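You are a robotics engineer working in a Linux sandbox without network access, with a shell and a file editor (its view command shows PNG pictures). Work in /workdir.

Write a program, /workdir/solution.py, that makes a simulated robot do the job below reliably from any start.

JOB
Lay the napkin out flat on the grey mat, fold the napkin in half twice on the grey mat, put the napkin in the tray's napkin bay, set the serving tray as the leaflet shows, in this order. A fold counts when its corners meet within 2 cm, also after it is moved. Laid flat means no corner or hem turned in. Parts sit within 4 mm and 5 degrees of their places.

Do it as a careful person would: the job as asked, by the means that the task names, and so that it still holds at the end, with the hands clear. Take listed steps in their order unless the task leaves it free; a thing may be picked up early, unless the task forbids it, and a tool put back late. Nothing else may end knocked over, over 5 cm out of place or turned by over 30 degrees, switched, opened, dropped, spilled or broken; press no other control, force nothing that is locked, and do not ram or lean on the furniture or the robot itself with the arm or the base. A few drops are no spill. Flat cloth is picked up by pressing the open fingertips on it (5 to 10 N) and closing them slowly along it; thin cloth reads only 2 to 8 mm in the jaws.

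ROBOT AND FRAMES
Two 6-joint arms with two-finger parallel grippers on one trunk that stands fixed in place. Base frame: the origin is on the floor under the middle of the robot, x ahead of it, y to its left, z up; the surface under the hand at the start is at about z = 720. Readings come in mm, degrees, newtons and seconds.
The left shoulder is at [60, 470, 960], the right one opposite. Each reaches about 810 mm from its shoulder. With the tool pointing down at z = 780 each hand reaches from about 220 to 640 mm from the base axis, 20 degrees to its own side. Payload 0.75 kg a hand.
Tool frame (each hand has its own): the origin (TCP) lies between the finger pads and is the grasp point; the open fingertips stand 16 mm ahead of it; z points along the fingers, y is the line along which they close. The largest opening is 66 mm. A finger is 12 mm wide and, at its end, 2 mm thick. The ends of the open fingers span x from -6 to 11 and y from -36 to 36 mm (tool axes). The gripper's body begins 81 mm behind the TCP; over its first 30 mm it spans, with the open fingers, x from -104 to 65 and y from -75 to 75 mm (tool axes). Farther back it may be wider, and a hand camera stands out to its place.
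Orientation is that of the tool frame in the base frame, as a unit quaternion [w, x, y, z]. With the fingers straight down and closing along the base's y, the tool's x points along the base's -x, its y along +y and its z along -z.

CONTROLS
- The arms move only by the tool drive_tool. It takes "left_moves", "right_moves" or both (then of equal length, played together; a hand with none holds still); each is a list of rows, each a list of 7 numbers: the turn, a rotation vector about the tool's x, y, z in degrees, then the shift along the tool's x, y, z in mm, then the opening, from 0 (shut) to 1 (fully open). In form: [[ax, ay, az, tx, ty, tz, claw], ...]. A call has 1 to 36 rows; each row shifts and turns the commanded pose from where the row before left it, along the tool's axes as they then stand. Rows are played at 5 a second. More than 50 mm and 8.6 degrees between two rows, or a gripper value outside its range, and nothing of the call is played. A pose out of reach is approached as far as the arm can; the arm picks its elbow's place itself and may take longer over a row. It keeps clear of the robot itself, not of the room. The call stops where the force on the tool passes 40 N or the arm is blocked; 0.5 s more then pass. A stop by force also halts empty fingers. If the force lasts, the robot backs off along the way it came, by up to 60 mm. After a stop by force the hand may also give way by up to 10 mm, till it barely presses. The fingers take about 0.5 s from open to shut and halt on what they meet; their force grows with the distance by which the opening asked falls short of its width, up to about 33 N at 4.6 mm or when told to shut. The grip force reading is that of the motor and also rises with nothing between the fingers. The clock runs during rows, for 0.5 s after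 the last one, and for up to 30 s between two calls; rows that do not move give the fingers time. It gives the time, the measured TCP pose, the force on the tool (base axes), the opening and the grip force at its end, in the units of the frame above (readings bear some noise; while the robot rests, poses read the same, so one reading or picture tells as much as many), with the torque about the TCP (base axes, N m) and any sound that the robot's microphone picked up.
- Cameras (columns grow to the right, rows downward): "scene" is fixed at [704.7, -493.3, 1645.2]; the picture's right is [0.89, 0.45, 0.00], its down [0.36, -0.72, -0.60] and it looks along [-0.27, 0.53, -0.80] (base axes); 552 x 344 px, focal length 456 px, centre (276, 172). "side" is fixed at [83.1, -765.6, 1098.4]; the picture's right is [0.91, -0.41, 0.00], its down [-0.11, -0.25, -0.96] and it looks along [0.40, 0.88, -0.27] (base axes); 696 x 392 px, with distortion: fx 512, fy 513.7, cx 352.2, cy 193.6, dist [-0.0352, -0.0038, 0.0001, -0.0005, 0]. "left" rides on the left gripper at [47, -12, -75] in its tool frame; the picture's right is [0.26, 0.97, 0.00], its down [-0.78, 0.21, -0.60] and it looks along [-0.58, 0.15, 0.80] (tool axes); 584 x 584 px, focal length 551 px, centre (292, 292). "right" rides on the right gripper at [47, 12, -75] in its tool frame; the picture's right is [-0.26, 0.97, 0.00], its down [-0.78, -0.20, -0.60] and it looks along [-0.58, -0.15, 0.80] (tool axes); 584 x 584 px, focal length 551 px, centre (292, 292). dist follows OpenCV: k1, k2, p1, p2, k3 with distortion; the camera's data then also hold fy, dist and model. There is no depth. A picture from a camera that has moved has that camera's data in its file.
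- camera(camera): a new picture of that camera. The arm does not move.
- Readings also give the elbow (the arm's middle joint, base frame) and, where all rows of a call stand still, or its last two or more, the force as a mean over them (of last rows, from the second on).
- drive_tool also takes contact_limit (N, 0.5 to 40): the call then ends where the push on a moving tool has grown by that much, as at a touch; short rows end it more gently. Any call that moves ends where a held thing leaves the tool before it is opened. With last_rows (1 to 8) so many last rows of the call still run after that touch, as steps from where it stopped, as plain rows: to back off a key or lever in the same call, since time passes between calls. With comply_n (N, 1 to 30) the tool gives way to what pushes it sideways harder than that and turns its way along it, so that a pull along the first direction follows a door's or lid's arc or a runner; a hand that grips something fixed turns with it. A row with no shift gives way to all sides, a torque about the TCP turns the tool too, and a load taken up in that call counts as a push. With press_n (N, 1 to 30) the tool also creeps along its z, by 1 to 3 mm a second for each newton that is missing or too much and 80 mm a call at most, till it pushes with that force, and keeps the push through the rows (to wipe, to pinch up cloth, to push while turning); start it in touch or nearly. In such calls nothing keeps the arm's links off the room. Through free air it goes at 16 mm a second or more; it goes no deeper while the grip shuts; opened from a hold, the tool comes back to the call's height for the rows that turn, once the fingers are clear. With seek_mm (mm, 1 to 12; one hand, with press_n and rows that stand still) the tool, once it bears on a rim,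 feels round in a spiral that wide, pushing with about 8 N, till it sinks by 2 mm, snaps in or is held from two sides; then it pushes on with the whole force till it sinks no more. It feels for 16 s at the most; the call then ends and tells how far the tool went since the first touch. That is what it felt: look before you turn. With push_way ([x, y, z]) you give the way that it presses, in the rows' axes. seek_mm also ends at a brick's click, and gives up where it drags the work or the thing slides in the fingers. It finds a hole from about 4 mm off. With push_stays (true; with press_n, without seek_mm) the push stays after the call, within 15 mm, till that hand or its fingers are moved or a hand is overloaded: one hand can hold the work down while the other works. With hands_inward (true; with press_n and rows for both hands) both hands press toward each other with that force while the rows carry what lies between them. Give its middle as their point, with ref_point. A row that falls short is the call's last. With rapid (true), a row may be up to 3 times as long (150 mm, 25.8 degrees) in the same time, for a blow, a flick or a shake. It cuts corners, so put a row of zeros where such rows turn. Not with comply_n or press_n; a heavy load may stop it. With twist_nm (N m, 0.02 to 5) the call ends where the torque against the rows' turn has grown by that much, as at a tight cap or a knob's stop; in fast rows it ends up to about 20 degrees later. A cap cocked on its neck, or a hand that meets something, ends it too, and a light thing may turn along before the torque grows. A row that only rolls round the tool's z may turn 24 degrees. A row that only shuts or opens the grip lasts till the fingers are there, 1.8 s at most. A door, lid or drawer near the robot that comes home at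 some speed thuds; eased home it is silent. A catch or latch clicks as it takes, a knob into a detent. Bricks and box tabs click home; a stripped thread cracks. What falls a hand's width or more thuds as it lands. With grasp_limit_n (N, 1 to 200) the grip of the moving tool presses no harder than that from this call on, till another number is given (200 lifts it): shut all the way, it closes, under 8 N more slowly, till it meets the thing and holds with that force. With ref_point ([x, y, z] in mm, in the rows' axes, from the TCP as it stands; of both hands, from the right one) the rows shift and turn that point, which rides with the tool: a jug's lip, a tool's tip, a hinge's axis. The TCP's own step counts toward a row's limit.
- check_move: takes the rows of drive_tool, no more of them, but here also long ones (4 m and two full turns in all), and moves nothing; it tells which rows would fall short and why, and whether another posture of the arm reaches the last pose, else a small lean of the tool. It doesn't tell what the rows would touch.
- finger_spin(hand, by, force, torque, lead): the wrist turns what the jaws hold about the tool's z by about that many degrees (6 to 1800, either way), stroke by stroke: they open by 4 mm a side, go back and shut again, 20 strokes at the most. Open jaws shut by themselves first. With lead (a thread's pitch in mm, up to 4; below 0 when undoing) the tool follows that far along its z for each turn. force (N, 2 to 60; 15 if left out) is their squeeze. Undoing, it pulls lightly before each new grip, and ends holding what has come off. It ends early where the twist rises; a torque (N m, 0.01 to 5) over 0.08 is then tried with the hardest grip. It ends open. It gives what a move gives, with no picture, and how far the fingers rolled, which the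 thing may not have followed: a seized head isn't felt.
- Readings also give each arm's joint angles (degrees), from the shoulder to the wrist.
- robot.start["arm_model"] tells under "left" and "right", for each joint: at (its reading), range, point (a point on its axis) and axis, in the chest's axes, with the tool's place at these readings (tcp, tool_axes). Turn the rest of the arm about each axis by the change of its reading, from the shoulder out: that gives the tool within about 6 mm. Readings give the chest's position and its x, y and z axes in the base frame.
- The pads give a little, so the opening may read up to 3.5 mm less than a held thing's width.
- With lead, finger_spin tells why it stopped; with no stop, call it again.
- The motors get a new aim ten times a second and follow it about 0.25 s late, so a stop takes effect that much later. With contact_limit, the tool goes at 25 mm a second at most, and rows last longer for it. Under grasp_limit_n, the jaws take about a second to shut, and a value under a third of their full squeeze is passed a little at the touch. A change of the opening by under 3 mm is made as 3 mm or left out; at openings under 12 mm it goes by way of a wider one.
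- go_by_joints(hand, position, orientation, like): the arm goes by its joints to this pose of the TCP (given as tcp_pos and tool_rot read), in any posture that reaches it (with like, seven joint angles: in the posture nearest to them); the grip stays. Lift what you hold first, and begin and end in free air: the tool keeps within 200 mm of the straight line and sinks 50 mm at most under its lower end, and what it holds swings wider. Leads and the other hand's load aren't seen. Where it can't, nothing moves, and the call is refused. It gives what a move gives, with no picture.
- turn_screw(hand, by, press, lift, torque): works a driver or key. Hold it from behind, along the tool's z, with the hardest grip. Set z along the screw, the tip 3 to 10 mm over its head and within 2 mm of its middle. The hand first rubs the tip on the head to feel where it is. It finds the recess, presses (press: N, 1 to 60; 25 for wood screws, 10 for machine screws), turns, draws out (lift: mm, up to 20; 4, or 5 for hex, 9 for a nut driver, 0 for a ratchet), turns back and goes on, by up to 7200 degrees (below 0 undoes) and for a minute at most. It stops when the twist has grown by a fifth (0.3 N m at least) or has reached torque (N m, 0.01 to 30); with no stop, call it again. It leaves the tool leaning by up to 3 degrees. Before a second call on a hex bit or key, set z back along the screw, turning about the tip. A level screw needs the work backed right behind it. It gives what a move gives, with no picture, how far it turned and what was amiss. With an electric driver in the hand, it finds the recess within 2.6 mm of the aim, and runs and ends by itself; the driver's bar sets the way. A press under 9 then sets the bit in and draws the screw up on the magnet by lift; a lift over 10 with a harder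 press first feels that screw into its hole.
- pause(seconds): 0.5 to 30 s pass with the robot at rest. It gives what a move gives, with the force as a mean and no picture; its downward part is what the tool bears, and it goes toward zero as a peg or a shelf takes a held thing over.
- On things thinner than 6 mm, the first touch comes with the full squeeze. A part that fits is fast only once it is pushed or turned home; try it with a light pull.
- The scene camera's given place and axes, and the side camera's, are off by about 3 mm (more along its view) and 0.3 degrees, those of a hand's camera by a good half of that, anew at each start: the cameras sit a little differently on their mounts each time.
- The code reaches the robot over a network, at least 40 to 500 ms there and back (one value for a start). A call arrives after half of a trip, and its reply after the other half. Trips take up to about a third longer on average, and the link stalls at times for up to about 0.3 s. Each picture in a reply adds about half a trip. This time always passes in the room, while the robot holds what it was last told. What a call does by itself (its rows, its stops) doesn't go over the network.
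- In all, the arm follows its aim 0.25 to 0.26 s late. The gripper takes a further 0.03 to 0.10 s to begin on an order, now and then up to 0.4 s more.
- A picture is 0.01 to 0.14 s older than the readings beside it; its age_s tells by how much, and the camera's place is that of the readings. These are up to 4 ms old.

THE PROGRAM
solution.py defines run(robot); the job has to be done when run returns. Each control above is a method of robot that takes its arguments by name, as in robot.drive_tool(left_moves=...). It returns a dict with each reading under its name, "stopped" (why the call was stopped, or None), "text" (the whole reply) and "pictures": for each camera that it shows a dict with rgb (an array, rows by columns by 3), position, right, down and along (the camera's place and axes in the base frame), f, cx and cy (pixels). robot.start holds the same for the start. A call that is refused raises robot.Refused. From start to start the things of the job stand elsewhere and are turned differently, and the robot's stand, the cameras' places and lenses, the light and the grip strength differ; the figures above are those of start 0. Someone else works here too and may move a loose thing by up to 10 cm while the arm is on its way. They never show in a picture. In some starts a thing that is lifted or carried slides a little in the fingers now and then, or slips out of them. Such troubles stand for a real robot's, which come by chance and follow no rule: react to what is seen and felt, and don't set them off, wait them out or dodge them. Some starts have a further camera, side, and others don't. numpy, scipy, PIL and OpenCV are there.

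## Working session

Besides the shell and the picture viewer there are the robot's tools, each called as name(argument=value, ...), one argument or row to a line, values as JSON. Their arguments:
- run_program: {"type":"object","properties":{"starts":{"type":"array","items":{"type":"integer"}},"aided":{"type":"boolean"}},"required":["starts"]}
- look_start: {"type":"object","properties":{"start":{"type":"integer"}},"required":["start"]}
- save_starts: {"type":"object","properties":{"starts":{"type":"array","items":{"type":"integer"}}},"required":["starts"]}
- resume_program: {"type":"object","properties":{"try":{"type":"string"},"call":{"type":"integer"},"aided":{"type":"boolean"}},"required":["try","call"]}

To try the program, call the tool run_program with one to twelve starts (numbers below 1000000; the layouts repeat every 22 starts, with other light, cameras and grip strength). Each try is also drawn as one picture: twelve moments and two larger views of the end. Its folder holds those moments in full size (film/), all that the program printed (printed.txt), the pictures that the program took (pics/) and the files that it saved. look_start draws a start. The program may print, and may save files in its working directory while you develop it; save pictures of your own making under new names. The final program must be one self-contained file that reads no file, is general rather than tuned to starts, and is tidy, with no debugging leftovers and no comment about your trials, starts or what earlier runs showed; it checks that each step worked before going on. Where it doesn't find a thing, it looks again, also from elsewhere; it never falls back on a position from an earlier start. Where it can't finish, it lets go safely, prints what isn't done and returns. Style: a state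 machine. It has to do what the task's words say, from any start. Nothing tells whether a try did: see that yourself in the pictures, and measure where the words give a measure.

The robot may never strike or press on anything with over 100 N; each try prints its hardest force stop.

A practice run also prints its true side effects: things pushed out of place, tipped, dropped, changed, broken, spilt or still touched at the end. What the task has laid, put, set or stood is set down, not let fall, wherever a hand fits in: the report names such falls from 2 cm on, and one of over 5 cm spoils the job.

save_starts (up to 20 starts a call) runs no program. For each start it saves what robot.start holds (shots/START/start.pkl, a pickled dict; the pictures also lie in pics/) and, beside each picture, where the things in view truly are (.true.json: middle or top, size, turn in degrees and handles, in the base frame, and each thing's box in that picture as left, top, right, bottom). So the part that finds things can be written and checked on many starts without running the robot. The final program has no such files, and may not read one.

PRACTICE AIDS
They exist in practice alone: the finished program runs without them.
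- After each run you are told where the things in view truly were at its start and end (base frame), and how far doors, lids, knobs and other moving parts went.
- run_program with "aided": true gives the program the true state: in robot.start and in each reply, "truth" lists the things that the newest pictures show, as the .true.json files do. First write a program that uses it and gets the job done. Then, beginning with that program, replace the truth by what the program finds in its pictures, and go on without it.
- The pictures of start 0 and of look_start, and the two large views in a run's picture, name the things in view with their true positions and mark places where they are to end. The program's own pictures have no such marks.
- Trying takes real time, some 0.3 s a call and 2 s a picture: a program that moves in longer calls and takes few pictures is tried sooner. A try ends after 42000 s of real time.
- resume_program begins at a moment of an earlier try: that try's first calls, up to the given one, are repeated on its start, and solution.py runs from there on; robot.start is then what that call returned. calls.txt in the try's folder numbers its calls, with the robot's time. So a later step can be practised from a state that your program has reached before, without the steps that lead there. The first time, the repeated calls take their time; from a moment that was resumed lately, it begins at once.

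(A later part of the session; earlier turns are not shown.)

run_program(
  starts=[1000,1001,1002,1003,1004,1005,1006,1007,1008,1009,1010,1011],
)

```text
start 1000: the program ran to its end; ended at 4597 s after 2526 calls; force stops 0; side effects: none; picture: runs/229_start1000/film.png
truly, at the start (base frame, mm): napkin middle [393.0, 200.0, 747.0], its own corners [[318.0, 310.0, 727.0], [327.0, 138.0, 727.0], [386.0, 191.0, 797.0], [496.0, 282.0, 727.0]], 21% lying open; grey mat top [518.0, 570.0, 720.0], turned -90.0 degrees; serving tray middle [423.0, 203.0, 730.0], turned -98.0 degrees; oil cruet middle [350.0, -143.0, 767.0], turned 151.0 degrees; yellow stopper middle [411.0, -47.0, 733.0], turned -2.0 degrees; salt pot middle [269.0, -73.0, 743.0], turned 100.0 degrees; blue lid middle [573.0, -166.0, 732.0], turned -26.0 degrees; oregano pot middle [427.0, -177.0, 743.0], turned 14.0 degrees; green lid middle [478.0, -9.0, 732.0], turned 55.0 degrees; pepper pot middle [255.0, -151.0, 743.0], turned -120.0 degrees; black lid middle [566.0, -64.0, 732.0], turned -8.0 degrees; caper jar middle [443.0, -325.0, 753.0], turned -90.0 degrees
truly, at the end (base frame, mm): napkin middle [393.0, 192.0, 729.0], its own corners [[489.0, 263.0, 734.0], [495.0, 265.0, 727.0], [496.0, 268.0, 728.0], [491.0, 270.0, 734.0]], 26% lying open; grey mat top [518.0, 570.0, 720.0], turned -90.0 degrees; tray's napkin bay top [389.0, 205.0, 726.0], turned -98.0 degrees; serving tray middle [428.0, 199.0, 730.0], turned -98.0 degrees; oil cruet middle [566.0, 276.0, 773.0], turned -165.0 degrees; yellow stopper middle [567.0, 276.0, 822.0], turned 33.0 degrees; salt pot middle [558.0, 213.0, 749.0], turned -178.0 degrees; blue lid middle [558.0, 214.0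, 777.0], turned 167.0 degrees; oregano pot middle [548.0, 149.0, 749.0], turned -5.0 degrees; green lid middle [551.0, 148.0, 782.0], turned 71.0 degrees; pepper pot middle [540.0, 87.0, 749.0], turned -42.0 degrees; black lid middle [541.0, 88.0, 777.0], turned 64.0 degrees; brown carton left bottom flap middle [285.0, -490.0, 728.0], turned to 0.0 degrees (shut 90.0, open 0.0); brown carton left wall middle [368.0, -490.0, 728.0], turned to 2.0 degrees (shut 90.0, open 0.0); caper jar middle [443.0, -325.0, 753.0], turned -90.0 degrees; brown carton left top flap middle [450.0, -490.0, 728.0], turned to 0.0 degrees (shut 90.0, open 0.0)
truly, parts that move: brown carton left bottom flap turns from 90 (shut) to 0 (open) degrees: 0 at the start, 0 to 0 on the way, 0 at the end; brown carton left wall turns from 90 (shut) to 0 (open) degrees: 2 at the start, 2 to 2 on the way, 2 at the end; brown carton left top flap turns from 90 (shut) to 0 (open) degrees: 0 at the start, 0 to 0 on the way, 0 at the end; brown carton front bottom flap turns from 90 (shut) to 0 (open) degrees: 0 at the start, 0 to 0 on the way, 0 at the end; brown carton back bottom flap turns from 90 (shut) to 0 (open) degrees: 0 at the start, 0 to 0 on the way, 0 at the end; brown carton back wall turns from 90 (shut) to 0 (open) degrees: 178 at the start, 178 to 178 on the way, 178 at the end
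607 s, fold_second: only one layer of the strip was taken
665 s, fold_second: only one layer of the strip was taken
813 s, stow: the fingers did not get hold of the cloth
869 s, stow: the fingers did not get hold of the cloth
941 s, check_bay: the corners of the fold lie 23 mm apart
971 s, lift_napkin: the fingers did not get hold of the cloth
1516 s, take_neighbour: no neighbouring corner lies bare
2127 s, fold_second: only one layer of the strip was taken
2243 s, check_square: the corners of the fold lie 22 mm apart
2415 s, pass_tip: the fingers missed the hanging napkin
2456 s, pass_tip: the fingers missed the hanging napkin
2497 s, pass_tip: the fingers missed the hanging napkin
2619 s, take_hem: the fingers missed the hanging napkin
3053 s, mark_hem: the fingers did not get hold of the cloth
3098 s, mark_hem: the fingers did not get hold of the cloth
3818 s, check_part: the green lid does not sit in its place
3972 s, choose_way: the green lid is not seen standing where a hand can fetch it
4019 s, choose_way: the green lid is not seen standing where a hand can fetch it
4070 s, choose_way: the green lid is not seen standing where a hand can fetch it
4121 s, choose_way: the green lid is not seen standing where a hand can fetch it
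4173 s, choose_way: the green lid is not seen standing where a hand can fetch it
4224 s, choose_way: the green lid is not seen standing where a hand can fetch it
4275 s, choose_way: the green lid is not seen standing where a hand can fetch it
4327 s, choose_way: the green lid is not seen standing where a hand can fetch it
4378 s, choose_way: the green lid is not seen standing where a hand can fetch it
4429 s, choose_way: the green lid is not seen standing where a hand can fetch it
4480 s, choose_way: the green lid is not seen standing where a hand can fetch it
4532 s, choose_way: the green lid is not seen standing where a hand can fetch it
4584 s, choose_way: the green lid is not seen standing where a hand can fetch it
Not done: the green lid is not in its place.

start 1001: the program ran to its end; ended at 3633 s after 2027 calls; force stops 0; side effects: none; picture: runs/229_start1001/film.png
truly, at the start (base frame, mm): napkin middle [454.0, 46.0, 747.0], its own corners [[362.0, 143.0, 727.0], [399.0, -26.0, 727.0], [448.0, 36.0, 797.0], [542.0, 145.0, 727.0]], 21% lying open; grey mat top [568.0, 420.0, 720.0], turned -90.0 degrees; tray's napkin bay top [443.0, 53.0, 726.0], turned -89.0 degrees; serving tray middle [483.0, 54.0, 730.0], turned -89.0 degrees; oil cruet middle [561.0, -192.0, 767.0], turned -93.0 degrees; yellow stopper middle [673.0, -303.0, 733.0], turned -124.0 degrees; salt pot middle [477.0, -245.0, 743.0], turned -82.0 degrees; blue lid middle [478.0, -318.0, 732.0], turned 104.0 degrees; oregano pot middle [471.0, -167.0, 743.0], turned -83.0 degrees; green lid middle [338.0, -212.0, 732.0], turned -68.0 degrees; pepper pot middle [560.0, -287.0, 743.0], turned -101.0 degrees; black lid middle [368.0, -304.0, 732.0], turned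 -111.0 degrees; olive oil tin middle [362.0, -475.0, 740.0], turned 0.0 degrees; caper jar middle [493.0, -475.0, 753.0], turned -90.0 degrees; sea salt box middle [583.0, -470.0, 740.0], turned -86.0 degrees
truly, at the end (base frame, mm): napkin middle [443.0, 48.0, 729.0], its own corners [[524.0, 143.0, 735.0], [528.0, 145.0, 733.0], [524.0, 147.0, 727.0], [514.0, 139.0, 727.0]], 26% lying open; grey mat top [568.0, 420.0, 720.0], turned -90.0 degrees; serving tray middle [477.0, 64.0, 730.0], turned -84.0 degrees; oil cruet middle [594.0, 172.0, 773.0], turned -5.0 degrees; yellow stopper middle [594.0, 172.0, 822.0], turned 54.0 degrees; salt pot middle [597.0, 108.0, 749.0], turned 23.0 degrees; blue lid middle [598.0, 108.0, 777.0], turned -145.0 degrees; oregano pot middle [605.0, 43.0, 749.0], turned -10.0 degrees; green lid middle [605.0, 43.0, 777.0], turned 14.0 degrees; pepper pot middle [610.0, -19.0, 749.0], turned -86.0 degrees; black lid middle [610.0, -19.0, 777.0], turned -81.0 degrees; olive oil tin middle [362.0, -475.0, 740.0], turned 0.0 degrees; caper jar middle [493.0, -475.0, 753.0], turned -90.0 degrees; brown carton left wall middle [418.0, -640.0, 728.0], turned to 2.0 degrees (shut 90.0, open 0.0); sea salt box middle [583.0, -470.0, 740.0], turned -86.0 degrees; brown carton middle [418.0, -675.0, 722.0], turned -90.0 degrees
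truly, parts that move: brown carton left bottom flap turns from 90 (shut) to 0 (open) degrees: 0 at the start, 0 to 0 on the way, 0 at the end; brown carton left wall turns from 90 (shut) to 0 (open) degrees: 2 at the start, 2 to 2 on the way, 2 at the end; brown carton left top flap turns from 90 (shut) to 0 (open) degrees: 0 at the start, 0 to 0 on the way, 0 at the end; brown carton front bottom flap turns from 90 (shut) to 0 (open) degrees: 0 at the start, 0 to 0 on the way, 0 at the end
259 s, pass_tip: the fingers missed the hanging napkin
855 s, spread: the napkin does not lie open
1272 s, check_strip: the corners of the fold lie 20 mm apart
2265 s, check_strip: the corners of the fold lie 17 mm apart
3214 s, check_part: the oregano pot does not sit in its place

start 1002: the program ran to its end; ended at 1123 s after 657 calls; force stops 0; side effects: none; picture: runs/229_start1002/film.png
truly, at the start (base frame, mm): napkin middle [470.0, -55.0, 747.0], its own corners [[391.0, 53.0, 727.0], [407.0, -119.0, 727.0], [463.0, -64.0, 797.0], [570.0, 32.0, 727.0]], 21% lying open; grey mat top [568.0, 320.0, 720.0], turned -90.0 degrees; serving tray middle [500.0, -50.0, 730.0], turned -96.0 degrees; oil cruet middle [653.0, -349.0, 767.0], turned -63.0 degrees; yellow stopper middle [638.0, -282.0, 733.0], turned 119.0 degrees; salt pot middle [502.0, -270.0, 743.0], turned -93.0 degrees; blue lid middle [487.0, -378.0, 732.0], turned 43.0 degrees; oregano pot middle [422.0, -300.0, 743.0], turned -60.0 degrees; green lid middle [396.0, -407.0, 732.0], turned -133.0 degrees; pepper pot middle [310.0, -296.0, 743.0], turned 149.0 degrees; black lid middle [301.0, -384.0, 732.0], turned -100.0 degrees; caper jar middle [493.0, -575.0, 753.0],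 turned -90.0 degrees; olive oil tin middle [362.0, -575.0, 740.0], turned 0.0 degrees
truly, at the end (base frame, mm): napkin middle [458.0, -47.0, 728.0], its own corners [[562.0, 17.0, 727.0], [562.0, 18.0, 727.0], [570.0, 16.0, 734.0], [570.0, 18.0, 728.0]], 26% lying open; grey mat top [568.0, 320.0, 720.0], turned -90.0 degrees; serving tray middle [499.0, -55.0, 730.0], turned -97.0 degrees; oil cruet middle [636.0, 24.0, 773.0], turned 75.0 degrees; yellow stopper middle [636.0, 23.0, 822.0], turned -50.0 degrees; salt pot middle [628.0, -38.0, 749.0], turned -100.0 degrees; blue lid middle [628.0, -38.0, 777.0], turned 68.0 degrees; oregano pot middle [620.0, -100.0, 749.0], turned -49.0 degrees; green lid middle [620.0, -100.0, 777.0], turned -110.0 degrees; pepper pot middle [612.0, -166.0, 749.0], turned 164.0 degrees; black lid middle [613.0, -165.0, 777.0], turned -91.0 degrees; olive oil tin middle [362.0, -575.0, 740.0], turned 0.0 degrees; caper jar middle [493.0, -575.0, 753.0], turned -90.0 degrees; brown carton left bottom flap middle [336.0, -740.0, 728.0], turned to 0.0 degrees (shut 90.0, open 0.0); sea salt box middle [583.0, -570.0, 740.0], turned -86.0 degrees
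truly, parts that move: brown carton left bottom flap turns from 90 (shut) to 0 (open) degrees: 0 at the start, 0 to 0 on the way, 0 at the end; brown carton left wall turns from 90 (shut) to 0 (open) degrees: 2 at the start, 2 to 2 on the way, 2 at the end; brown carton left top flap turns from 90 (shut) to 0 (open) degrees: 0 at the start, 0 to 0 on the way, 0 at the end

start 1003: the program ran to its end; ended at 4696 s after 2282 calls; force stops 0; side effects: none; picture: runs/229_start1003/film.png
truly, at the start (base frame, mm): napkin middle [455.0, 15.0, 747.0], its own corners [[372.0, 120.0, 727.0], [393.0, -52.0, 727.0], [448.0, 5.0, 797.0], [552.0, 104.0, 727.0]], 21% lying open; grey mat top [568.0, 420.0, 720.0], turned -90.0 degrees; tray's napkin bay top [444.0, 23.0, 726.0], turned -94.0 degrees; serving tray middle [484.0, 20.0, 730.0], turned -94.0 degrees; oil cruet middle [652.0, -290.0, 767.0], turned -179.0 degrees; yellow stopper middle [451.0, -296.0, 733.0], turned 156.0 degrees; salt pot middle [565.0, -201.0, 743.0], turned 58.0 degrees; blue lid middle [639.0, -182.0, 732.0], turned 158.0 degrees; oregano pot middle [583.0, -301.0, 743.0], turned 67.0 degrees; green lid middle [482.0, -171.0, 732.0], turned -93.0 degrees; pepper pot middle [321.0, -196.0, 743.0], turned -38.0 degrees; black lid middle [398.0, -230.0, 732.0], turned -135.0 degrees; brown carton back bottom flap middle [331.0, -815.0, 731.0], turned to 0.0 degrees (shut 90.0, open 0.0); brown carton front bottom flap middle [331.0, -675.0, 722.0], turned to 0.0 degrees (shut 90.0, open 0.0); brown carton left bottom flap middle [335.0, -640.0, 728.0], turned to 0.0 degrees (shut 90.0, open 0.0); brown carton back wall middle [418.0, -815.0, 731.0], turned to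 178.0 degrees (shut 90.0, open 0.0)
truly, at the end (base frame, mm): napkin middle [441.0, -6.0, 729.0], its own corners [[544.0, 68.0, 735.0], [536.0, 66.0, 731.0], [537.0, 71.0, 734.0], [543.0, 69.0, 730.0]], 25% lying open; grey mat top [568.0, 420.0, 720.0], turned -90.0 degrees; tray's napkin bay top [438.0, -4.0, 726.0], turned -87.0 degrees; serving tray middle [478.0, -2.0, 730.0], turned -87.0 degrees; oil cruet middle [596.0, 100.0, 773.0], turned -67.0 degrees; yellow stopper middle [597.0, 100.0, 822.0], turned -126.0 degrees; salt pot middle [599.0, 38.0, 749.0], turned -140.0 degrees; blue lid middle [600.0, 37.0, 777.0], turned -74.0 degrees; oregano pot middle [605.0, -26.0, 749.0], turned 88.0 degrees; green lid middle [606.0, -25.0, 777.0], turned -91.0 degrees; pepper pot middle [609.0, -90.0, 749.0], turned -49.0 degrees; black lid middle [609.0, -90.0, 777.0], turned -136.0 degrees; olive oil tin middle [362.0, -475.0, 740.0], turned 0.0 degrees; caper jar middle [493.0, -475.0, 753.0], turned -90.0 degrees; brown carton left bottom flap middle [335.0, -640.0, 728.0], turned to 0.0 degrees (shut 90.0, open 0.0); brown carton left wall middle [418.0, -640.0, 728.0], turned to 2.0 degrees (shut 90.0, open 0.0)
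truly, parts that move: brown carton back bottom flap turns from 90 (shut) to 0 (open) degrees: 0 at the start, 0 to 0 on the way, 0 at the end; brown carton front bottom flap turns from 90 (shut) to 0 (open) degrees: 0 at the start, 0 to 0 on the way, 0 at the end; brown carton left bottom flap turns from 90 (shut) to 0 (open) degrees: 0 at the start, 0 to 0 on the way, 0 at the end; brown carton back wall turns from 90 (shut) to 0 (open) degrees: 178 at the start, 178 to 178 on the way, 178 at the end; brown carton left wall turns from 90 (shut) to 0 (open) degrees: 2 at the start, 2 to 2 on the way, 2 at the end; brown carton left top flap turns from 90 (shut) to 0 (open) degrees: 0 at the start, 0 to 0 on the way, 0 at the end
442 s, spread: the napkin does not lie flat
731 s, lay_flat: the napkin slipped from a hand
2049 s, spread: the napkin does not lie flat
2352 s, take_neighbour: no neighbouring corner lies bare
2669 s, take_hem: the fingers missed the hanging napkin
3072 s, check_strip: the corners of the fold lie 17 mm apart

start 1004: the program ran to its end; ended at 5598 s after 2536 calls; force stops 0; side effects: none; picture: runs/229_start1004/film.png
truly, at the start (base frame, mm): napkin middle [415.0, 73.0, 747.0], its own corners [[334.0, 179.0, 727.0], [352.0, 7.0, 727.0], [408.0, 63.0, 797.0], [513.0, 160.0, 727.0]], 21% lying open; grey mat top [568.0, 420.0, 720.0], turned -90.0 degrees; tray's napkin bay top [404.0, 81.0, 726.0], turned -95.0 degrees; serving tray middle [444.0, 77.0, 730.0], turned -95.0 degrees; oil cruet middle [549.0, -239.0, 767.0], turned 122.0 degrees; yellow stopper middle [370.0, -237.0, 733.0], turned -101.0 degrees; salt pot middle [639.0, -277.0, 743.0], turned -172.0 degrees; blue lid middle [523.0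, -317.0, 732.0], turned 49.0 degrees; oregano pot middle [388.0, -354.0, 743.0], turned 141.0 degrees; green lid middle [445.0, -208.0, 732.0], turned -121.0 degrees; pepper pot middle [307.0, -213.0, 743.0], turned -80.0 degrees; black lid middle [313.0, -289.0, 732.0], turned -73.0 degrees; olive oil tin middle [362.0, -475.0, 740.0], turned 0.0 degrees
truly, at the end (base frame, mm): napkin middle [403.0, 75.0, 729.0], its own corners [[493.0, 162.0, 730.0], [500.0, 161.0, 728.0], [498.0, 159.0, 727.0], [496.0, 157.0, 726.0]], 26% lying open; grey mat top [568.0, 420.0, 720.0], turned -90.0 degrees; tray's napkin bay top [407.0, 80.0, 726.0], turned -94.0 degrees; serving tray middle [447.0, 77.0, 730.0], turned -94.0 degrees; oil cruet middle [580.0, 163.0, 773.0], turned -167.0 degrees; yellow stopper middle [580.0, 163.0, 822.0], turned -22.0 degrees; salt pot middle [573.0, 101.0, 749.0], turned -2.0 degrees; blue lid middle [574.0, 101.0, 777.0], turned 121.0 degrees; oregano pot middle [571.0, 38.0, 749.0], turned -154.0 degrees; green lid middle [571.0, 38.0, 777.0], turned -111.0 degrees; pepper pot middle [565.0, -28.0, 749.0], turned -86.0 degrees; black lid middle [564.0, -29.0, 777.0], turned -47.0 degrees; olive oil tin middle [362.0, -475.0, 740.0], turned 0.0 degrees; caper jar middle [493.0, -475.0, 753.0], turned -90.0 degrees; brown carton left wall middle [418.0, -640.0, 728.0], turned to 2.0 degrees (shut 90.0, open 0.0); sea salt box middle [583.0, -470.0, 740.0], turned -86.0 degrees
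truly, parts that move: brown carton left bottom flap turns from 90 (shut) to 0 (open) degrees: 0 at the start, 0 to 0 on the way, 0 at the end; brown carton left wall turns from 90 (shut) to 0 (open) degrees: 2 at the start, 2 to 2 on the way, 2 at the end; brown carton front bottom flap turns from 90 (shut) to 0 (open) degrees: 0 at the start, 0 to 0 on the way, 0 at the end
654 s, fold_second: only one layer of the strip was taken
870 s, check_bay: the corners of the fold lie 31 mm apart
911 s, lift_napkin: stopped in row 6 (left hand): the held thing left the tool; the commanded pose is now the measured one
1958 s, take_neighbour: stopped in row 4 (left hand): the held thing left the tool; the commanded pose is now the measured one
2702 s, lay_double: the napkin slipped from a hand
3326 s, check_square: the corners of the fold lie 31 mm apart
3955 s, pinch_hem: the fingers did not get hold of the cloth
3978 s, spread: the napkin does not lie open
4300 s, take_neighbour: stopped in row 5 (left hand): the held thing left the tool; the commanded pose is now the measured one
4747 s, take_end: the fingers did not get hold of the cloth

start 1005: the program ran to its end; ended at 4990 s after 2581 calls; force stops 0; side effects: none; picture: runs/229_start1005/film.png
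truly, at the start (base frame, mm): napkin middle [463.0, 75.0, 747.0], its own corners [[397.0, 191.0, 727.0], [392.0, 18.0, 727.0], [455.0, 67.0, 797.0], [572.0, 149.0, 727.0]], 21% lying open; grey mat top [568.0, 420.0, 720.0], turned -90.0 degrees; serving tray middle [493.0, 75.0, 730.0], turned -103.0 degrees; oil cruet middle [620.0, -204.0, 767.0], turned -150.0 degrees; yellow stopper middle [626.0, -287.0, 733.0], turned -177.0 degrees; salt pot middle [481.0, -202.0, 743.0], turned -73.0 degrees; blue lid middle [538.0, -285.0, 732.0], turned -99.0 degrees; oregano pot middle [548.0, -218.0, 743.0], turned -94.0 degrees; green lid middle [388.0, -306.0, 732.0], turned -72.0 degrees; pepper pot middle [312.0, -167.0, 743.0], turned 160.0 degrees; black lid middle [389.0, -220.0, 732.0], turned -132.0 degrees; olive oil tin middle [362.0, -475.0, 740.0], turned 0.0 degrees; caper jar middle [493.0, -475.0, 753.0], turned -90.0 degrees
truly, at the end (base frame, mm): napkin middle [497.0, 463.0, 723.0], its own corners [[548.0, 269.0, 735.0], [551.0, 270.0, 721.0], [607.0, 640.0, 727.0], [607.0, 622.0, 724.0]], 50% lying open; grey mat top [568.0, 420.0, 720.0], turned -90.0 degrees; tray's napkin bay top [442.0, 71.0, 726.0], turned -99.0 degrees; serving tray middle [482.0, 65.0, 730.0], turned -99.0 degrees; oil cruet middle [620.0, -204.0, 767.0], turned -150.0 degrees; yellow stopper middle [626.0, -287.0, 733.0], turned -177.0 degrees; salt pot middle [481.0, -202.0, 743.0], turned -73.0 degrees; blue lid middle [538.0, -285.0, 732.0], turned -99.0 degrees; oregano pot middle [548.0, -218.0, 743.0], turned -94.0 degrees; green lid middle [388.0, -306.0, 732.0], turned -72.0 degrees; pepper pot middle [312.0, -167.0, 743.0], turned 160.0 degrees; black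 lid middle [389.0, -220.0, 732.0], turned -132.0 degrees; olive oil tin middle [362.0, -475.0, 740.0], turned 0.0 degrees; caper jar middle [493.0, -475.0, 753.0], turned -90.0 degrees; brown carton left bottom flap middle [335.0, -640.0, 728.0], turned to 0.0 degrees (shut 90.0, open 0.0); brown carton left wall middle [418.0, -640.0, 728.0], turned to 2.0 degrees (shut 90.0, open 0.0)
truly, parts that move: brown carton left bottom flap turns from 90 (shut) to 0 (open) degrees: 0 at the start, 0 to 0 on the way, 0 at the end; brown carton left wall turns from 90 (shut) to 0 (open) degrees: 2 at the start, 2 to 2 on the way, 2 at the end; brown carton left top flap turns from 90 (shut) to 0 (open) degrees: 0 at the start, 0 to 0 on the way, 0 at the end
617 s, stow: the fingers did not get hold of the cloth
656 s, stow: the fingers did not get hold of the cloth
722 s, check_bay: the corners of the fold lie 71 mm apart
1576 s, swap_diagonal: stopped in row 9 (left hand): the held thing left the tool; the commanded pose is now the measured one
2061 s, spread: the napkin does not lie flat
3293 s, pass_tip: the fingers missed the hanging napkin
3344 s, pass_tip: the fingers missed the hanging napkin
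4145 s, take_neighbour: stopped in row 5 (left hand): the held thing left the tool; the commanded pose is now the measured one
4978 s, check_strip: the corners of the fold lie 22 mm apart
Not done: the napkin does not lie folded in its bay.
Not done: the salt pot is not in its place.
Not done: the oregano pot is not in its place.
Not done: the pepper pot is not in its place.
Not done: the oil cruet is not in its place.
Not done: the blue lid is not in its place.
Not done: the green lid is not in its place.
Not done: the black lid is not in its place.
Not done: the yellow stopper is not in its place.

start 1006: the program ran to its end; ended at 1113 s after 560 calls; force stops 0; side effects: none; picture: runs/229_start1006/film.png
truly, at the start (base frame, mm): napkin middle [386.0, 42.0, 747.0], its own corners [[327.0, 162.0, 727.0], [312.0, -10.0, 727.0], [378.0, 35.0, 797.0], [499.0, 110.0, 727.0]], 21% lying open; grey mat top [518.0, 370.0, 720.0], turned -90.0 degrees; serving tray middle [416.0, 41.0, 730.0], turned -106.0 degrees; oil cruet middle [466.0, -344.0, 767.0], turned 120.0 degrees; yellow stopper middle [559.0, -166.0, 733.0], turned -94.0 degrees; salt pot middle [438.0, -250.0, 743.0], turned -107.0 degrees; blue lid middle [533.0, -250.0, 732.0], turned -52.0 degrees; oregano pot middle [287.0, -196.0, 743.0], turned -33.0 degrees; green lid middle [370.0, -372.0, 732.0], turned -28.0 degrees; pepper pot middle [351.0, -292.0, 743.0], turned 155.0 degrees; black lid middle [265.0, -325.0, 732.0], turned -116.0 degrees; olive oil tin middle [312.0, -525.0, 740.0], turned 0.0 degrees; caper jar middle [443.0, -525.0, 753.0], turned -90.0 degrees
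truly, at the end (base frame, mm): napkin middle [384.0, 47.0, 728.0], its own corners [[493.0, 108.0, 728.0], [491.0, 107.0, 727.0], [498.0, 106.0, 731.0], [499.0, 109.0, 729.0]], 26% lying open; grey mat top [518.0, 370.0, 720.0], turned -90.0 degrees; serving tray middle [412.0, 44.0, 730.0], turned -105.0 degrees; oil cruet middle [557.0, 102.0, 773.0], turned 179.0 degrees; yellow stopper middle [557.0, 102.0, 822.0], turned 113.0 degrees; salt pot middle [540.0, 42.0, 749.0], turned -85.0 degrees; blue lid middle [541.0, 42.0, 777.0], turned -29.0 degrees; oregano pot middle [526.0, -19.0, 749.0], turned -40.0 degrees; green lid middle [525.0, -19.0, 777.0], turned 0.0 degrees; pepper pot middle [509.0, -81.0, 749.0], turned 166.0 degrees; black lid middle [510.0, -80.0, 777.0], turned -93.0 degrees; olive oil tin middle [312.0, -525.0, 740.0], turned 0.0 degrees; caper jar middle [443.0, -525.0, 753.0], turned -90.0 degrees; sea salt box middle [533.0, -520.0, 740.0], turned -86.0 degrees; brown carton left bottom flap middle [285.0, -690.0, 728.0], turned to 0.0 degrees (shut 90.0, open 0.0); brown carton left wall middle [368.0, -690.0, 728.0], turned to 2.0 degrees (shut 90.0, open 0.0)
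truly, parts that move: brown carton left bottom flap turns from 90 (shut) to 0 (open) degrees: 0 at the start, 0 to 0 on the way, 0 at the end; brown carton left wall turns from 90 (shut) to 0 (open) degrees: 2 at the start, 2 to 2 on the way, 2 at the end; brown carton left top flap turns from 90 (shut) to 0 (open) degrees: 0 at the start, 0 to 0 on the way, 0 at the end
671 s, take_part: the oregano pot is not where it was

start 1007: the program ran to its end; ended at 905 s after 570 calls; force stops 0; side effects: none; picture: runs/229_start1007/film.png
truly, at the start (base frame, mm): napkin middle [353.0, 30.0, 747.0], its own corners [[290.0, 147.0, 727.0], [281.0, -25.0, 727.0], [345.0, 21.0, 797.0], [464.0, 101.0, 727.0]], 21% lying open; grey mat top [468.0, 420.0, 720.0], turned -90.0 degrees; tray's napkin bay top [344.0, 39.0, 726.0], turned -104.0 degrees; serving tray middle [383.0, 30.0, 730.0], turned -104.0 degrees; oil cruet middle [512.0, -187.0, 767.0], turned -7.0 degrees; yellow stopper middle [425.0, -185.0, 733.0], turned -169.0 degrees; salt pot middle [311.0, -214.0, 743.0], turned 176.0 degrees; blue lid middle [394.0, -286.0, 732.0], turned 86.0 degrees; oregano pot middle [536.0, -288.0, 743.0], turned -164.0 degrees; green lid middle [312.0, -302.0, 732.0], turned -73.0 degrees; pepper pot middle [222.0, -200.0, 743.0], turned -65.0 degrees; black lid middle [244.0, -303.0, 732.0], turned 99.0 degrees; caper jar middle [393.0, -475.0, 753.0], turned -90.0 degrees; sea salt box middle [483.0, -470.0, 740.0], turned -86.0 degrees; tray leaflet middle [730.0, -124.0, 853.0], turned -90.0 degrees; olive oil tin middle [262.0, -475.0, 740.0], turned 0.0 degrees
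truly, at the end (base frame, mm): napkin middle [350.0, 23.0, 729.0], its own corners [[453.0, 94.0, 728.0], [453.0, 86.0, 727.0], [457.0, 91.0, 730.0], [458.0, 93.0, 728.0]], 26% lying open; grey mat top [468.0, 420.0, 720.0], turned -90.0 degrees; tray's napkin bay top [348.0, 42.0, 726.0], turned -104.0 degrees; serving tray middle [386.0, 32.0, 730.0], turned -104.0 degrees; oil cruet middle [532.0, 94.0, 773.0], turned 36.0 degrees; yellow stopper middle [532.0, 94.0, 822.0], turned -122.0 degrees; salt pot middle [516.0, 33.0, 749.0], turned 179.0 degrees; blue lid middle [516.0, 34.0, 777.0], turned 105.0 degrees; oregano pot middle [501.0, -28.0, 749.0], turned -141.0 degrees; green lid middle [500.0, -28.0, 777.0], turned -61.0 degrees; pepper pot middle [485.0, -92.0, 749.0], turned 178.0 degrees; black lid middle [484.0, -92.0, 777.0], turned 98.0 degrees; caper jar middle [393.0, -475.0, 753.0], turned -90.0 degrees; olive oil tin middle [262.0, -475.0, 740.0], turned 0.0 degrees; sea salt box middle [483.0, -470.0, 740.0], turned -86.0 degrees; brown carton left wall middle [318.0, -640.0, 728.0], turned to 2.0 degrees (shut 90.0, open 0.0)
truly, parts that move: brown carton left wall turns from 90 (shut) to 0 (open) degrees: 2 at the start, 2 to 2 on the way, 2 at the end; brown carton left bottom flap turns from 90 (shut) to 0 (open) degrees: 0 at the start, 0 to 0 on the way, 0 at the end

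start 1008: the program ran to its end; ended at 1092 s after 615 calls; force stops 1, the hardest at 40 N; side effects: none; picture: runs/229_start1008/film.png
truly, at the start (base frame, mm): napkin middle [352.0, 163.0, 747.0], its own corners [[247.0, 246.0, 727.0], [307.0, 84.0, 727.0], [347.0, 153.0, 797.0], [425.0, 273.0, 727.0]], 21% lying open; grey mat top [468.0, 520.0, 720.0], turned -90.0 degrees; serving tray middle [379.0, 175.0, 730.0], turned -81.0 degrees; oil cruet middle [503.0, -117.0, 767.0], turned -167.0 degrees; yellow stopper middle [572.0, -83.0, 733.0], turned -58.0 degrees; salt pot middle [423.0, -112.0, 743.0], turned 78.0 degrees; blue lid middle [464.0, -202.0, 732.0], turned -100.0 degrees; oregano pot middle [335.0, -61.0, 743.0], turned 7.0 degrees; green lid middle [235.0, -243.0, 732.0], turned 81.0 degrees; pepper pot middle [320.0, -173.0, 743.0], turned -131.0 degrees; black lid middle [209.0, -98.0, 732.0], turned -131.0 degrees; tray leaflet middle [704.0, -18.0, 853.0], turned -89.0 degrees; caper jar middle [393.0, -375.0, 753.0], turned -90.0 degrees; olive oil tin middle [262.0, -375.0, 740.0], turned 0.0 degrees; sea salt box middle [483.0, -370.0, 740.0], turned -86.0 degrees
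truly, at the end (base frame, mm): napkin middle [346.0, 154.0, 728.0], its own corners [[408.0, 261.0, 727.0], [411.0, 256.0, 727.0], [415.0, 260.0, 730.0], [411.0, 266.0, 728.0]], 26% lying open; grey mat top [468.0, 520.0, 720.0], turned -90.0 degrees; tray's napkin bay top [339.0, 169.0, 726.0], turned -80.0 degrees; serving tray middle [379.0, 176.0, 730.0], turned -80.0 degrees; oil cruet middle [487.0, 290.0, 773.0], turned -103.0 degrees; yellow stopper middle [487.0, 290.0, 822.0], turned 38.0 degrees; salt pot middle [498.0, 227.0, 749.0], turned 106.0 degrees; blue lid middle [498.0, 228.0, 777.0], turned -31.0 degrees; oregano pot middle [506.0, 165.0, 749.0], turned 32.0 degrees; green lid middle [505.0, 165.0, 777.0], turned 145.0 degrees; pepper pot middle [518.0, 101.0, 749.0], turned -124.0 degrees; black lid middle [518.0, 101.0, 777.0], turned -122.0 degrees; olive oil tin middle [262.0, -375.0, 740.0], turned 0.0 degrees; caper jar middle [393.0, -375.0, 753.0], turned -90.0 degrees; brown carton left wall middle [318.0, -540.0, 728.0], turned to 2.0 degrees (shut 90.0, open 0.0); brown carton left bottom flap middle [235.0, -540.0, 728.0], turned to 0.0 degrees (shut 90.0, open 0.0)
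truly, parts that move: brown carton left bottom flap turns from 90 (shut) to 0 (open) degrees: 0 at the start, 0 to 0 on the way, 0 at the end; brown carton left wall turns from 90 (shut) to 0 (open) degrees: 2 at the start, 2 to 2 on the way, 2 at the end; brown carton left top flap turns from 90 (shut) to 0 (open) degrees: 0 at the start, 0 to 0 on the way, 0 at the end
763 s, take_part: the fingers did not get the blue lid

start 1009: the program ran to its end; ended at 2307 s after 1352 calls; force stops 0; side effects: none; picture: runs/229_start1009/film.png
truly, at the start (base frame, mm): napkin middle [420.0, 146.0, 747.0], its own corners [[342.0, 254.0, 727.0], [356.0, 82.0, 727.0], [413.0, 137.0, 797.0], [521.0, 231.0, 727.0]], 21% lying open; grey mat top [568.0, 520.0, 720.0], turned -90.0 degrees; tray's napkin bay top [410.0, 154.0, 726.0], turned -96.0 degrees; serving tray middle [450.0, 150.0, 730.0], turned -96.0 degrees; oil cruet middle [643.0, -55.0, 767.0], turned 118.0 degrees; yellow stopper middle [480.0, -199.0, 733.0], turned 96.0 degrees; salt pot middle [551.0, -116.0, 743.0], turned -176.0 degrees; blue lid middle [619.0, -153.0, 732.0], turned 159.0 degrees; oregano pot middle [432.0, -135.0, 743.0], turned -17.0 degrees; green lid middle [403.0, -212.0, 732.0], turned -81.0 degrees; pepper pot middle [362.0, -96.0, 743.0], turned -104.0 degrees; black lid middle [310.0, -164.0, 732.0], turned 85.0 degrees; olive oil tin middle [362.0, -375.0, 740.0], turned 0.0 degrees
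truly, at the end (base frame, mm): napkin middle [415.0, 162.0, 729.0], its own corners [[503.0, 245.0, 727.0], [505.0, 243.0, 727.0], [512.0, 245.0, 731.0], [515.0, 246.0, 727.0]], 26% lying open; grey mat top [568.0, 520.0, 720.0], turned -90.0 degrees; tray's napkin bay top [413.0, 153.0, 726.0], turned -97.0 degrees; serving tray middle [453.0, 148.0, 730.0], turned -97.0 degrees; oil cruet middle [589.0, 230.0, 773.0], turned -131.0 degrees; yellow stopper middle [589.0, 230.0, 822.0], turned -69.0 degrees; salt pot middle [582.0, 166.0, 749.0], turned 8.0 degrees; blue lid middle [583.0, 165.0, 777.0], turned -11.0 degrees; oregano pot middle [571.0, 102.0, 749.0], turned 16.0 degrees; green lid middle [571.0, 102.0, 777.0], turned 97.0 degrees; pepper pot middle [567.0, 37.0, 749.0], turned -100.0 degrees; black lid middle [568.0, 36.0, 777.0], turned 134.0 degrees; olive oil tin middle [362.0, -375.0, 740.0], turned 0.0 degrees; brown carton left bottom flap middle [336.0, -540.0, 728.0], turned to 0.0 degrees (shut 90.0, open 0.0); brown carton front bottom flap middle [332.0, -575.0, 722.0], turned to 0.0 degrees (shut 90.0, open 0.0); brown carton left wall middle [418.0, -540.0, 728.0], turned to 2.0 degrees (shut 90.0, open 0.0)
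truly, parts that move: brown carton left bottom flap turns from 90 (shut) to 0 (open) degrees: 0 at the start, 0 to 0 on the way, 0 at the end; brown carton left wall turns from 90 (shut) to 0 (open) degrees: 2 at the start, 2 to 2 on the way, 2 at the end; brown carton front bottom flap turns from 90 (shut) to 0 (open) degrees: 0 at the start, 0 to 0 on the way, 0 at the end
554 s, check_bay: the corners of the fold lie 58 mm apart
933 s, check_strip: the corners of the fold lie 20 mm apart
2263 s, check_tray: the yellow stopper is no longer in its place

start 1010: the program ran to its end; ended at 1091 s after 657 calls; force stops 0; side effects: none; picture: runs/229_start1010/film.png
truly, at the start (base frame, mm): napkin middle [403.0, -15.0, 747.0], its own corners [[333.0, 98.0, 727.0], [335.0, -74.0, 727.0], [396.0, -23.0, 797.0], [510.0, 64.0, 727.0]], 21% lying open; grey mat top [518.0, 370.0, 720.0], turned -90.0 degrees; serving tray middle [433.0, -13.0, 730.0], turned -100.0 degrees; oil cruet middle [426.0, -248.0, 767.0], turned -7.0 degrees; yellow stopper middle [625.0, -301.0, 733.0], turned 105.0 degrees; salt pot middle [519.0, -291.0, 743.0], turned 32.0 degrees; blue lid middle [432.0, -356.0, 732.0], turned 149.0 degrees; oregano pot middle [358.0, -301.0, 743.0], turned -98.0 degrees; green lid middle [347.0, -398.0, 732.0], turned -32.0 degrees; pepper pot middle [303.0, -215.0, 743.0], turned -87.0 degrees; black lid middle [252.0, -329.0, 732.0], turned -84.0 degrees; caper jar middle [443.0, -525.0, 753.0], turned -90.0 degrees; olive oil tin middle [312.0, -525.0, 740.0], turned 0.0 degrees; sea salt box middle [533.0, -520.0, 740.0], turned -86.0 degrees
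truly, at the end (base frame, mm): napkin middle [397.0, -14.0, 729.0], its own corners [[499.0, 59.0, 727.0], [495.0, 49.0, 726.0], [504.0, 56.0, 731.0], [504.0, 58.0, 727.0]], 26% lying open; grey mat top [518.0, 370.0, 720.0], turned -90.0 degrees; tray's napkin bay top [399.0, -14.0, 726.0], turned -98.0 degrees; serving tray middle [439.0, -19.0, 730.0], turned -98.0 degrees; oil cruet middle [577.0, 58.0, 773.0], turned 21.0 degrees; yellow stopper middle [577.0, 58.0, 822.0], turned 133.0 degrees; salt pot middle [567.0, -3.0, 749.0], turned 31.0 degrees; blue lid middle [568.0, -2.0, 777.0], turned 176.0 degrees; oregano pot middle [557.0, -69.0, 749.0], turned -93.0 degrees; green lid middle [467.0, -37.0, 742.0], turned 2.0 degrees; pepper pot middle [551.0, -130.0, 749.0], turned -99.0 degrees; black lid middle [550.0, -130.0, 777.0], turned 176.0 degrees; olive oil tin middle [312.0, -525.0, 740.0], turned 0.0 degrees; caper jar middle [443.0, -525.0, 753.0], turned -90.0 degrees; sea salt box middle [533.0, -520.0, 740.0], turned -86.0 degrees; brown carton left bottom flap middle [285.0, -690.0, 728.0], turned to 0.0 degrees (shut 90.0, open 0.0)
truly, parts that move: brown carton left bottom flap turns from 90 (shut) to 0 (open) degrees: 0 at the start, 0 to 0 on the way, 0 at the end; brown carton left wall turns from 90 (shut) to 0 (open) degrees: 2 at the start, 2 to 2 on the way, 2 at the end; brown carton left top flap turns from 90 (shut) to 0 (open) degrees: 0 at the start, 0 to 0 on the way, 0 at the end
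196 s, take_hem: the fingers missed the hanging napkin
952 s, seat_part: the right hand cannot reach [566. -71. 832.]
952 s, put_back: the right hand cannot reach [570. -61. 839.]

start 1011: the program ran to its end; ended at 1273 s after 745 calls; force stops 0; side effects: none; picture: runs/229_start1011/film.png
truly, at the start (base frame, mm): napkin middle [411.0, 82.0, 747.0], its own corners [[316.0, 176.0, 727.0], [357.0, 8.0, 727.0], [405.0, 71.0, 797.0], [496.0, 182.0, 727.0]], 21% lying open; grey mat top [568.0, 420.0, 720.0], turned -90.0 degrees; serving tray middle [439.0, 90.0, 730.0], turned -87.0 degrees; oil cruet middle [624.0, -165.0, 767.0], turned -102.0 degrees; yellow stopper middle [579.0, -228.0, 733.0], turned 127.0 degrees; salt pot middle [520.0, -147.0, 743.0], turned -159.0 degrees; blue lid middle [642.0, -306.0, 732.0], turned 81.0 degrees; oregano pot middle [516.0, -268.0, 743.0], turned -64.0 degrees; green lid middle [440.0, -265.0, 732.0], turned -95.0 degrees; pepper pot middle [308.0, -151.0, 743.0], turned -56.0 degrees; black lid middle [314.0, -263.0, 732.0], turned -53.0 degrees
truly, at the end (base frame, mm): napkin middle [403.0, 90.0, 728.0], its own corners [[497.0, 182.0, 727.0], [496.0, 178.0, 727.0], [484.0, 183.0, 730.0], [485.0, 183.0, 728.0]], 26% lying open; grey mat top [568.0, 420.0, 720.0], turned -90.0 degrees; tray's napkin bay top [405.0, 88.0, 726.0], turned -87.0 degrees; serving tray middle [444.0, 90.0, 730.0], turned -87.0 degrees; oil cruet middle [565.0, 192.0, 773.0], turned -32.0 degrees; yellow stopper middle [565.0, 192.0, 822.0], turned -40.0 degrees; salt pot middle [566.0, 129.0, 749.0], turned -122.0 degrees; blue lid middle [565.0, 130.0, 777.0], turned -79.0 degrees; oregano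 pot middle [572.0, 64.0, 749.0], turned 27.0 degrees; green lid middle [572.0, 64.0, 777.0], turned -11.0 degrees; pepper pot middle [576.0, 1.0, 749.0], turned -104.0 degrees; black lid middle [577.0, 2.0, 777.0], turned -12.0 degrees; olive oil tin middle [362.0, -475.0, 740.0], turned 0.0 degrees; caper jar middle [493.0, -475.0, 753.0], turned -90.0 degrees; brown carton left wall middle [418.0, -640.0, 728.0], turned to 2.0 degrees (shut 90.0, open 0.0); brown carton middle [418.0, -675.0, 722.0], turned -90.0 degrees
truly, parts that move: brown carton left wall turns from 90 (shut) to 0 (open) degrees: 2 at the start, 2 to 2 on the way, 2 at the end; brown carton left top flap turns from 90 (shut) to 0 (open) degrees: 0 at the start, 0 to 0 on the way, 0 at the end; brown carton left bottom flap turns from 90 (shut) to 0 (open) degrees: 0 at the start, 0 to 0 on the way, 0 at the end; brown carton front bottom flap turns from 90 (shut) to 0 (open) degrees: 0 at the start, 0 to 0 on the way, 0 at the end
785 s, take_part: the oregano pot is not where it was
```

```bash
cd /workdir; ls -la runs/229_start1000 runs/229_start1010 | head -30; ls runs/229_start1000/pics | tail -5; ls runs/229_start1000/pics | wc -l; tail -3 runs/229_start1010/calls.txt | cut -c1-300; for s in 1000 1002 1004 1005 1007; do stat -c '%y %n' runs/229_start$s/printed.txt; done; df -h /workdir | tail -1
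```

```text
runs/229_start1000:
total 1672
drwxr-xr-x   4 agent agent    4096 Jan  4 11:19 .
drwxr-xr-x 429 agent agent   20480 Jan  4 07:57 ..
-rw-r--r--   1 agent agent   58910 Jan  1  1970 calls.txt
drwxr-xr-x   2 agent agent    4096 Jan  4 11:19 film
-rw-r--r--   1 agent agent 1429904 Jan  1  1970 film.png
drwxr-xr-x   2 agent agent   40960 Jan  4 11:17 pics
-rw-r--r--   1 agent agent    2026 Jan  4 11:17 printed.txt
-rw-r--r--   1 agent agent  136319 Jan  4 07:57 solution.py

runs/229_start1010:
total 1692
drwxr-xr-x   4 agent agent    4096 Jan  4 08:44 .
drwxr-xr-x 429 agent agent   20480 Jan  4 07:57 ..
-rw-r--r--   1 agent agent   14390 Jan  1  1970 calls.txt
drwxr-xr-x   2 agent agent    4096 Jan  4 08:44 film
-rw-r--r--   1 agent agent 1527878 Jan  1  1970 film.png
drwxr-xr-x   2 agent agent   12288 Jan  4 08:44 pics
-rw-r--r--   1 agent agent     180 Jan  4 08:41 printed.txt
-rw-r--r--   1 agent agent  136319 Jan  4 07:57 solution.py
995_left.png
997_left.json
997_left.png
999_left.json
999_left.png
1238
655 1087.0 s drive_tool
656 1087.1 s camera
657 1091.0 s drive_tool
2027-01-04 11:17:36.183997648 +0000 runs/229_start1000/printed.txt
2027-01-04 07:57:08.064136279 +0000 runs/229_start1002/printed.txt
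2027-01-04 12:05:49.068130445 +0000 runs/229_start1004/printed.txt
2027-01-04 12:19:13.123627388 +0000 runs/229_start1005/printed.txt
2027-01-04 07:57:03.171903479 +0000 runs/229_start1007/printed.txt
/dev/vda        252G   59G   23G  72% /
```

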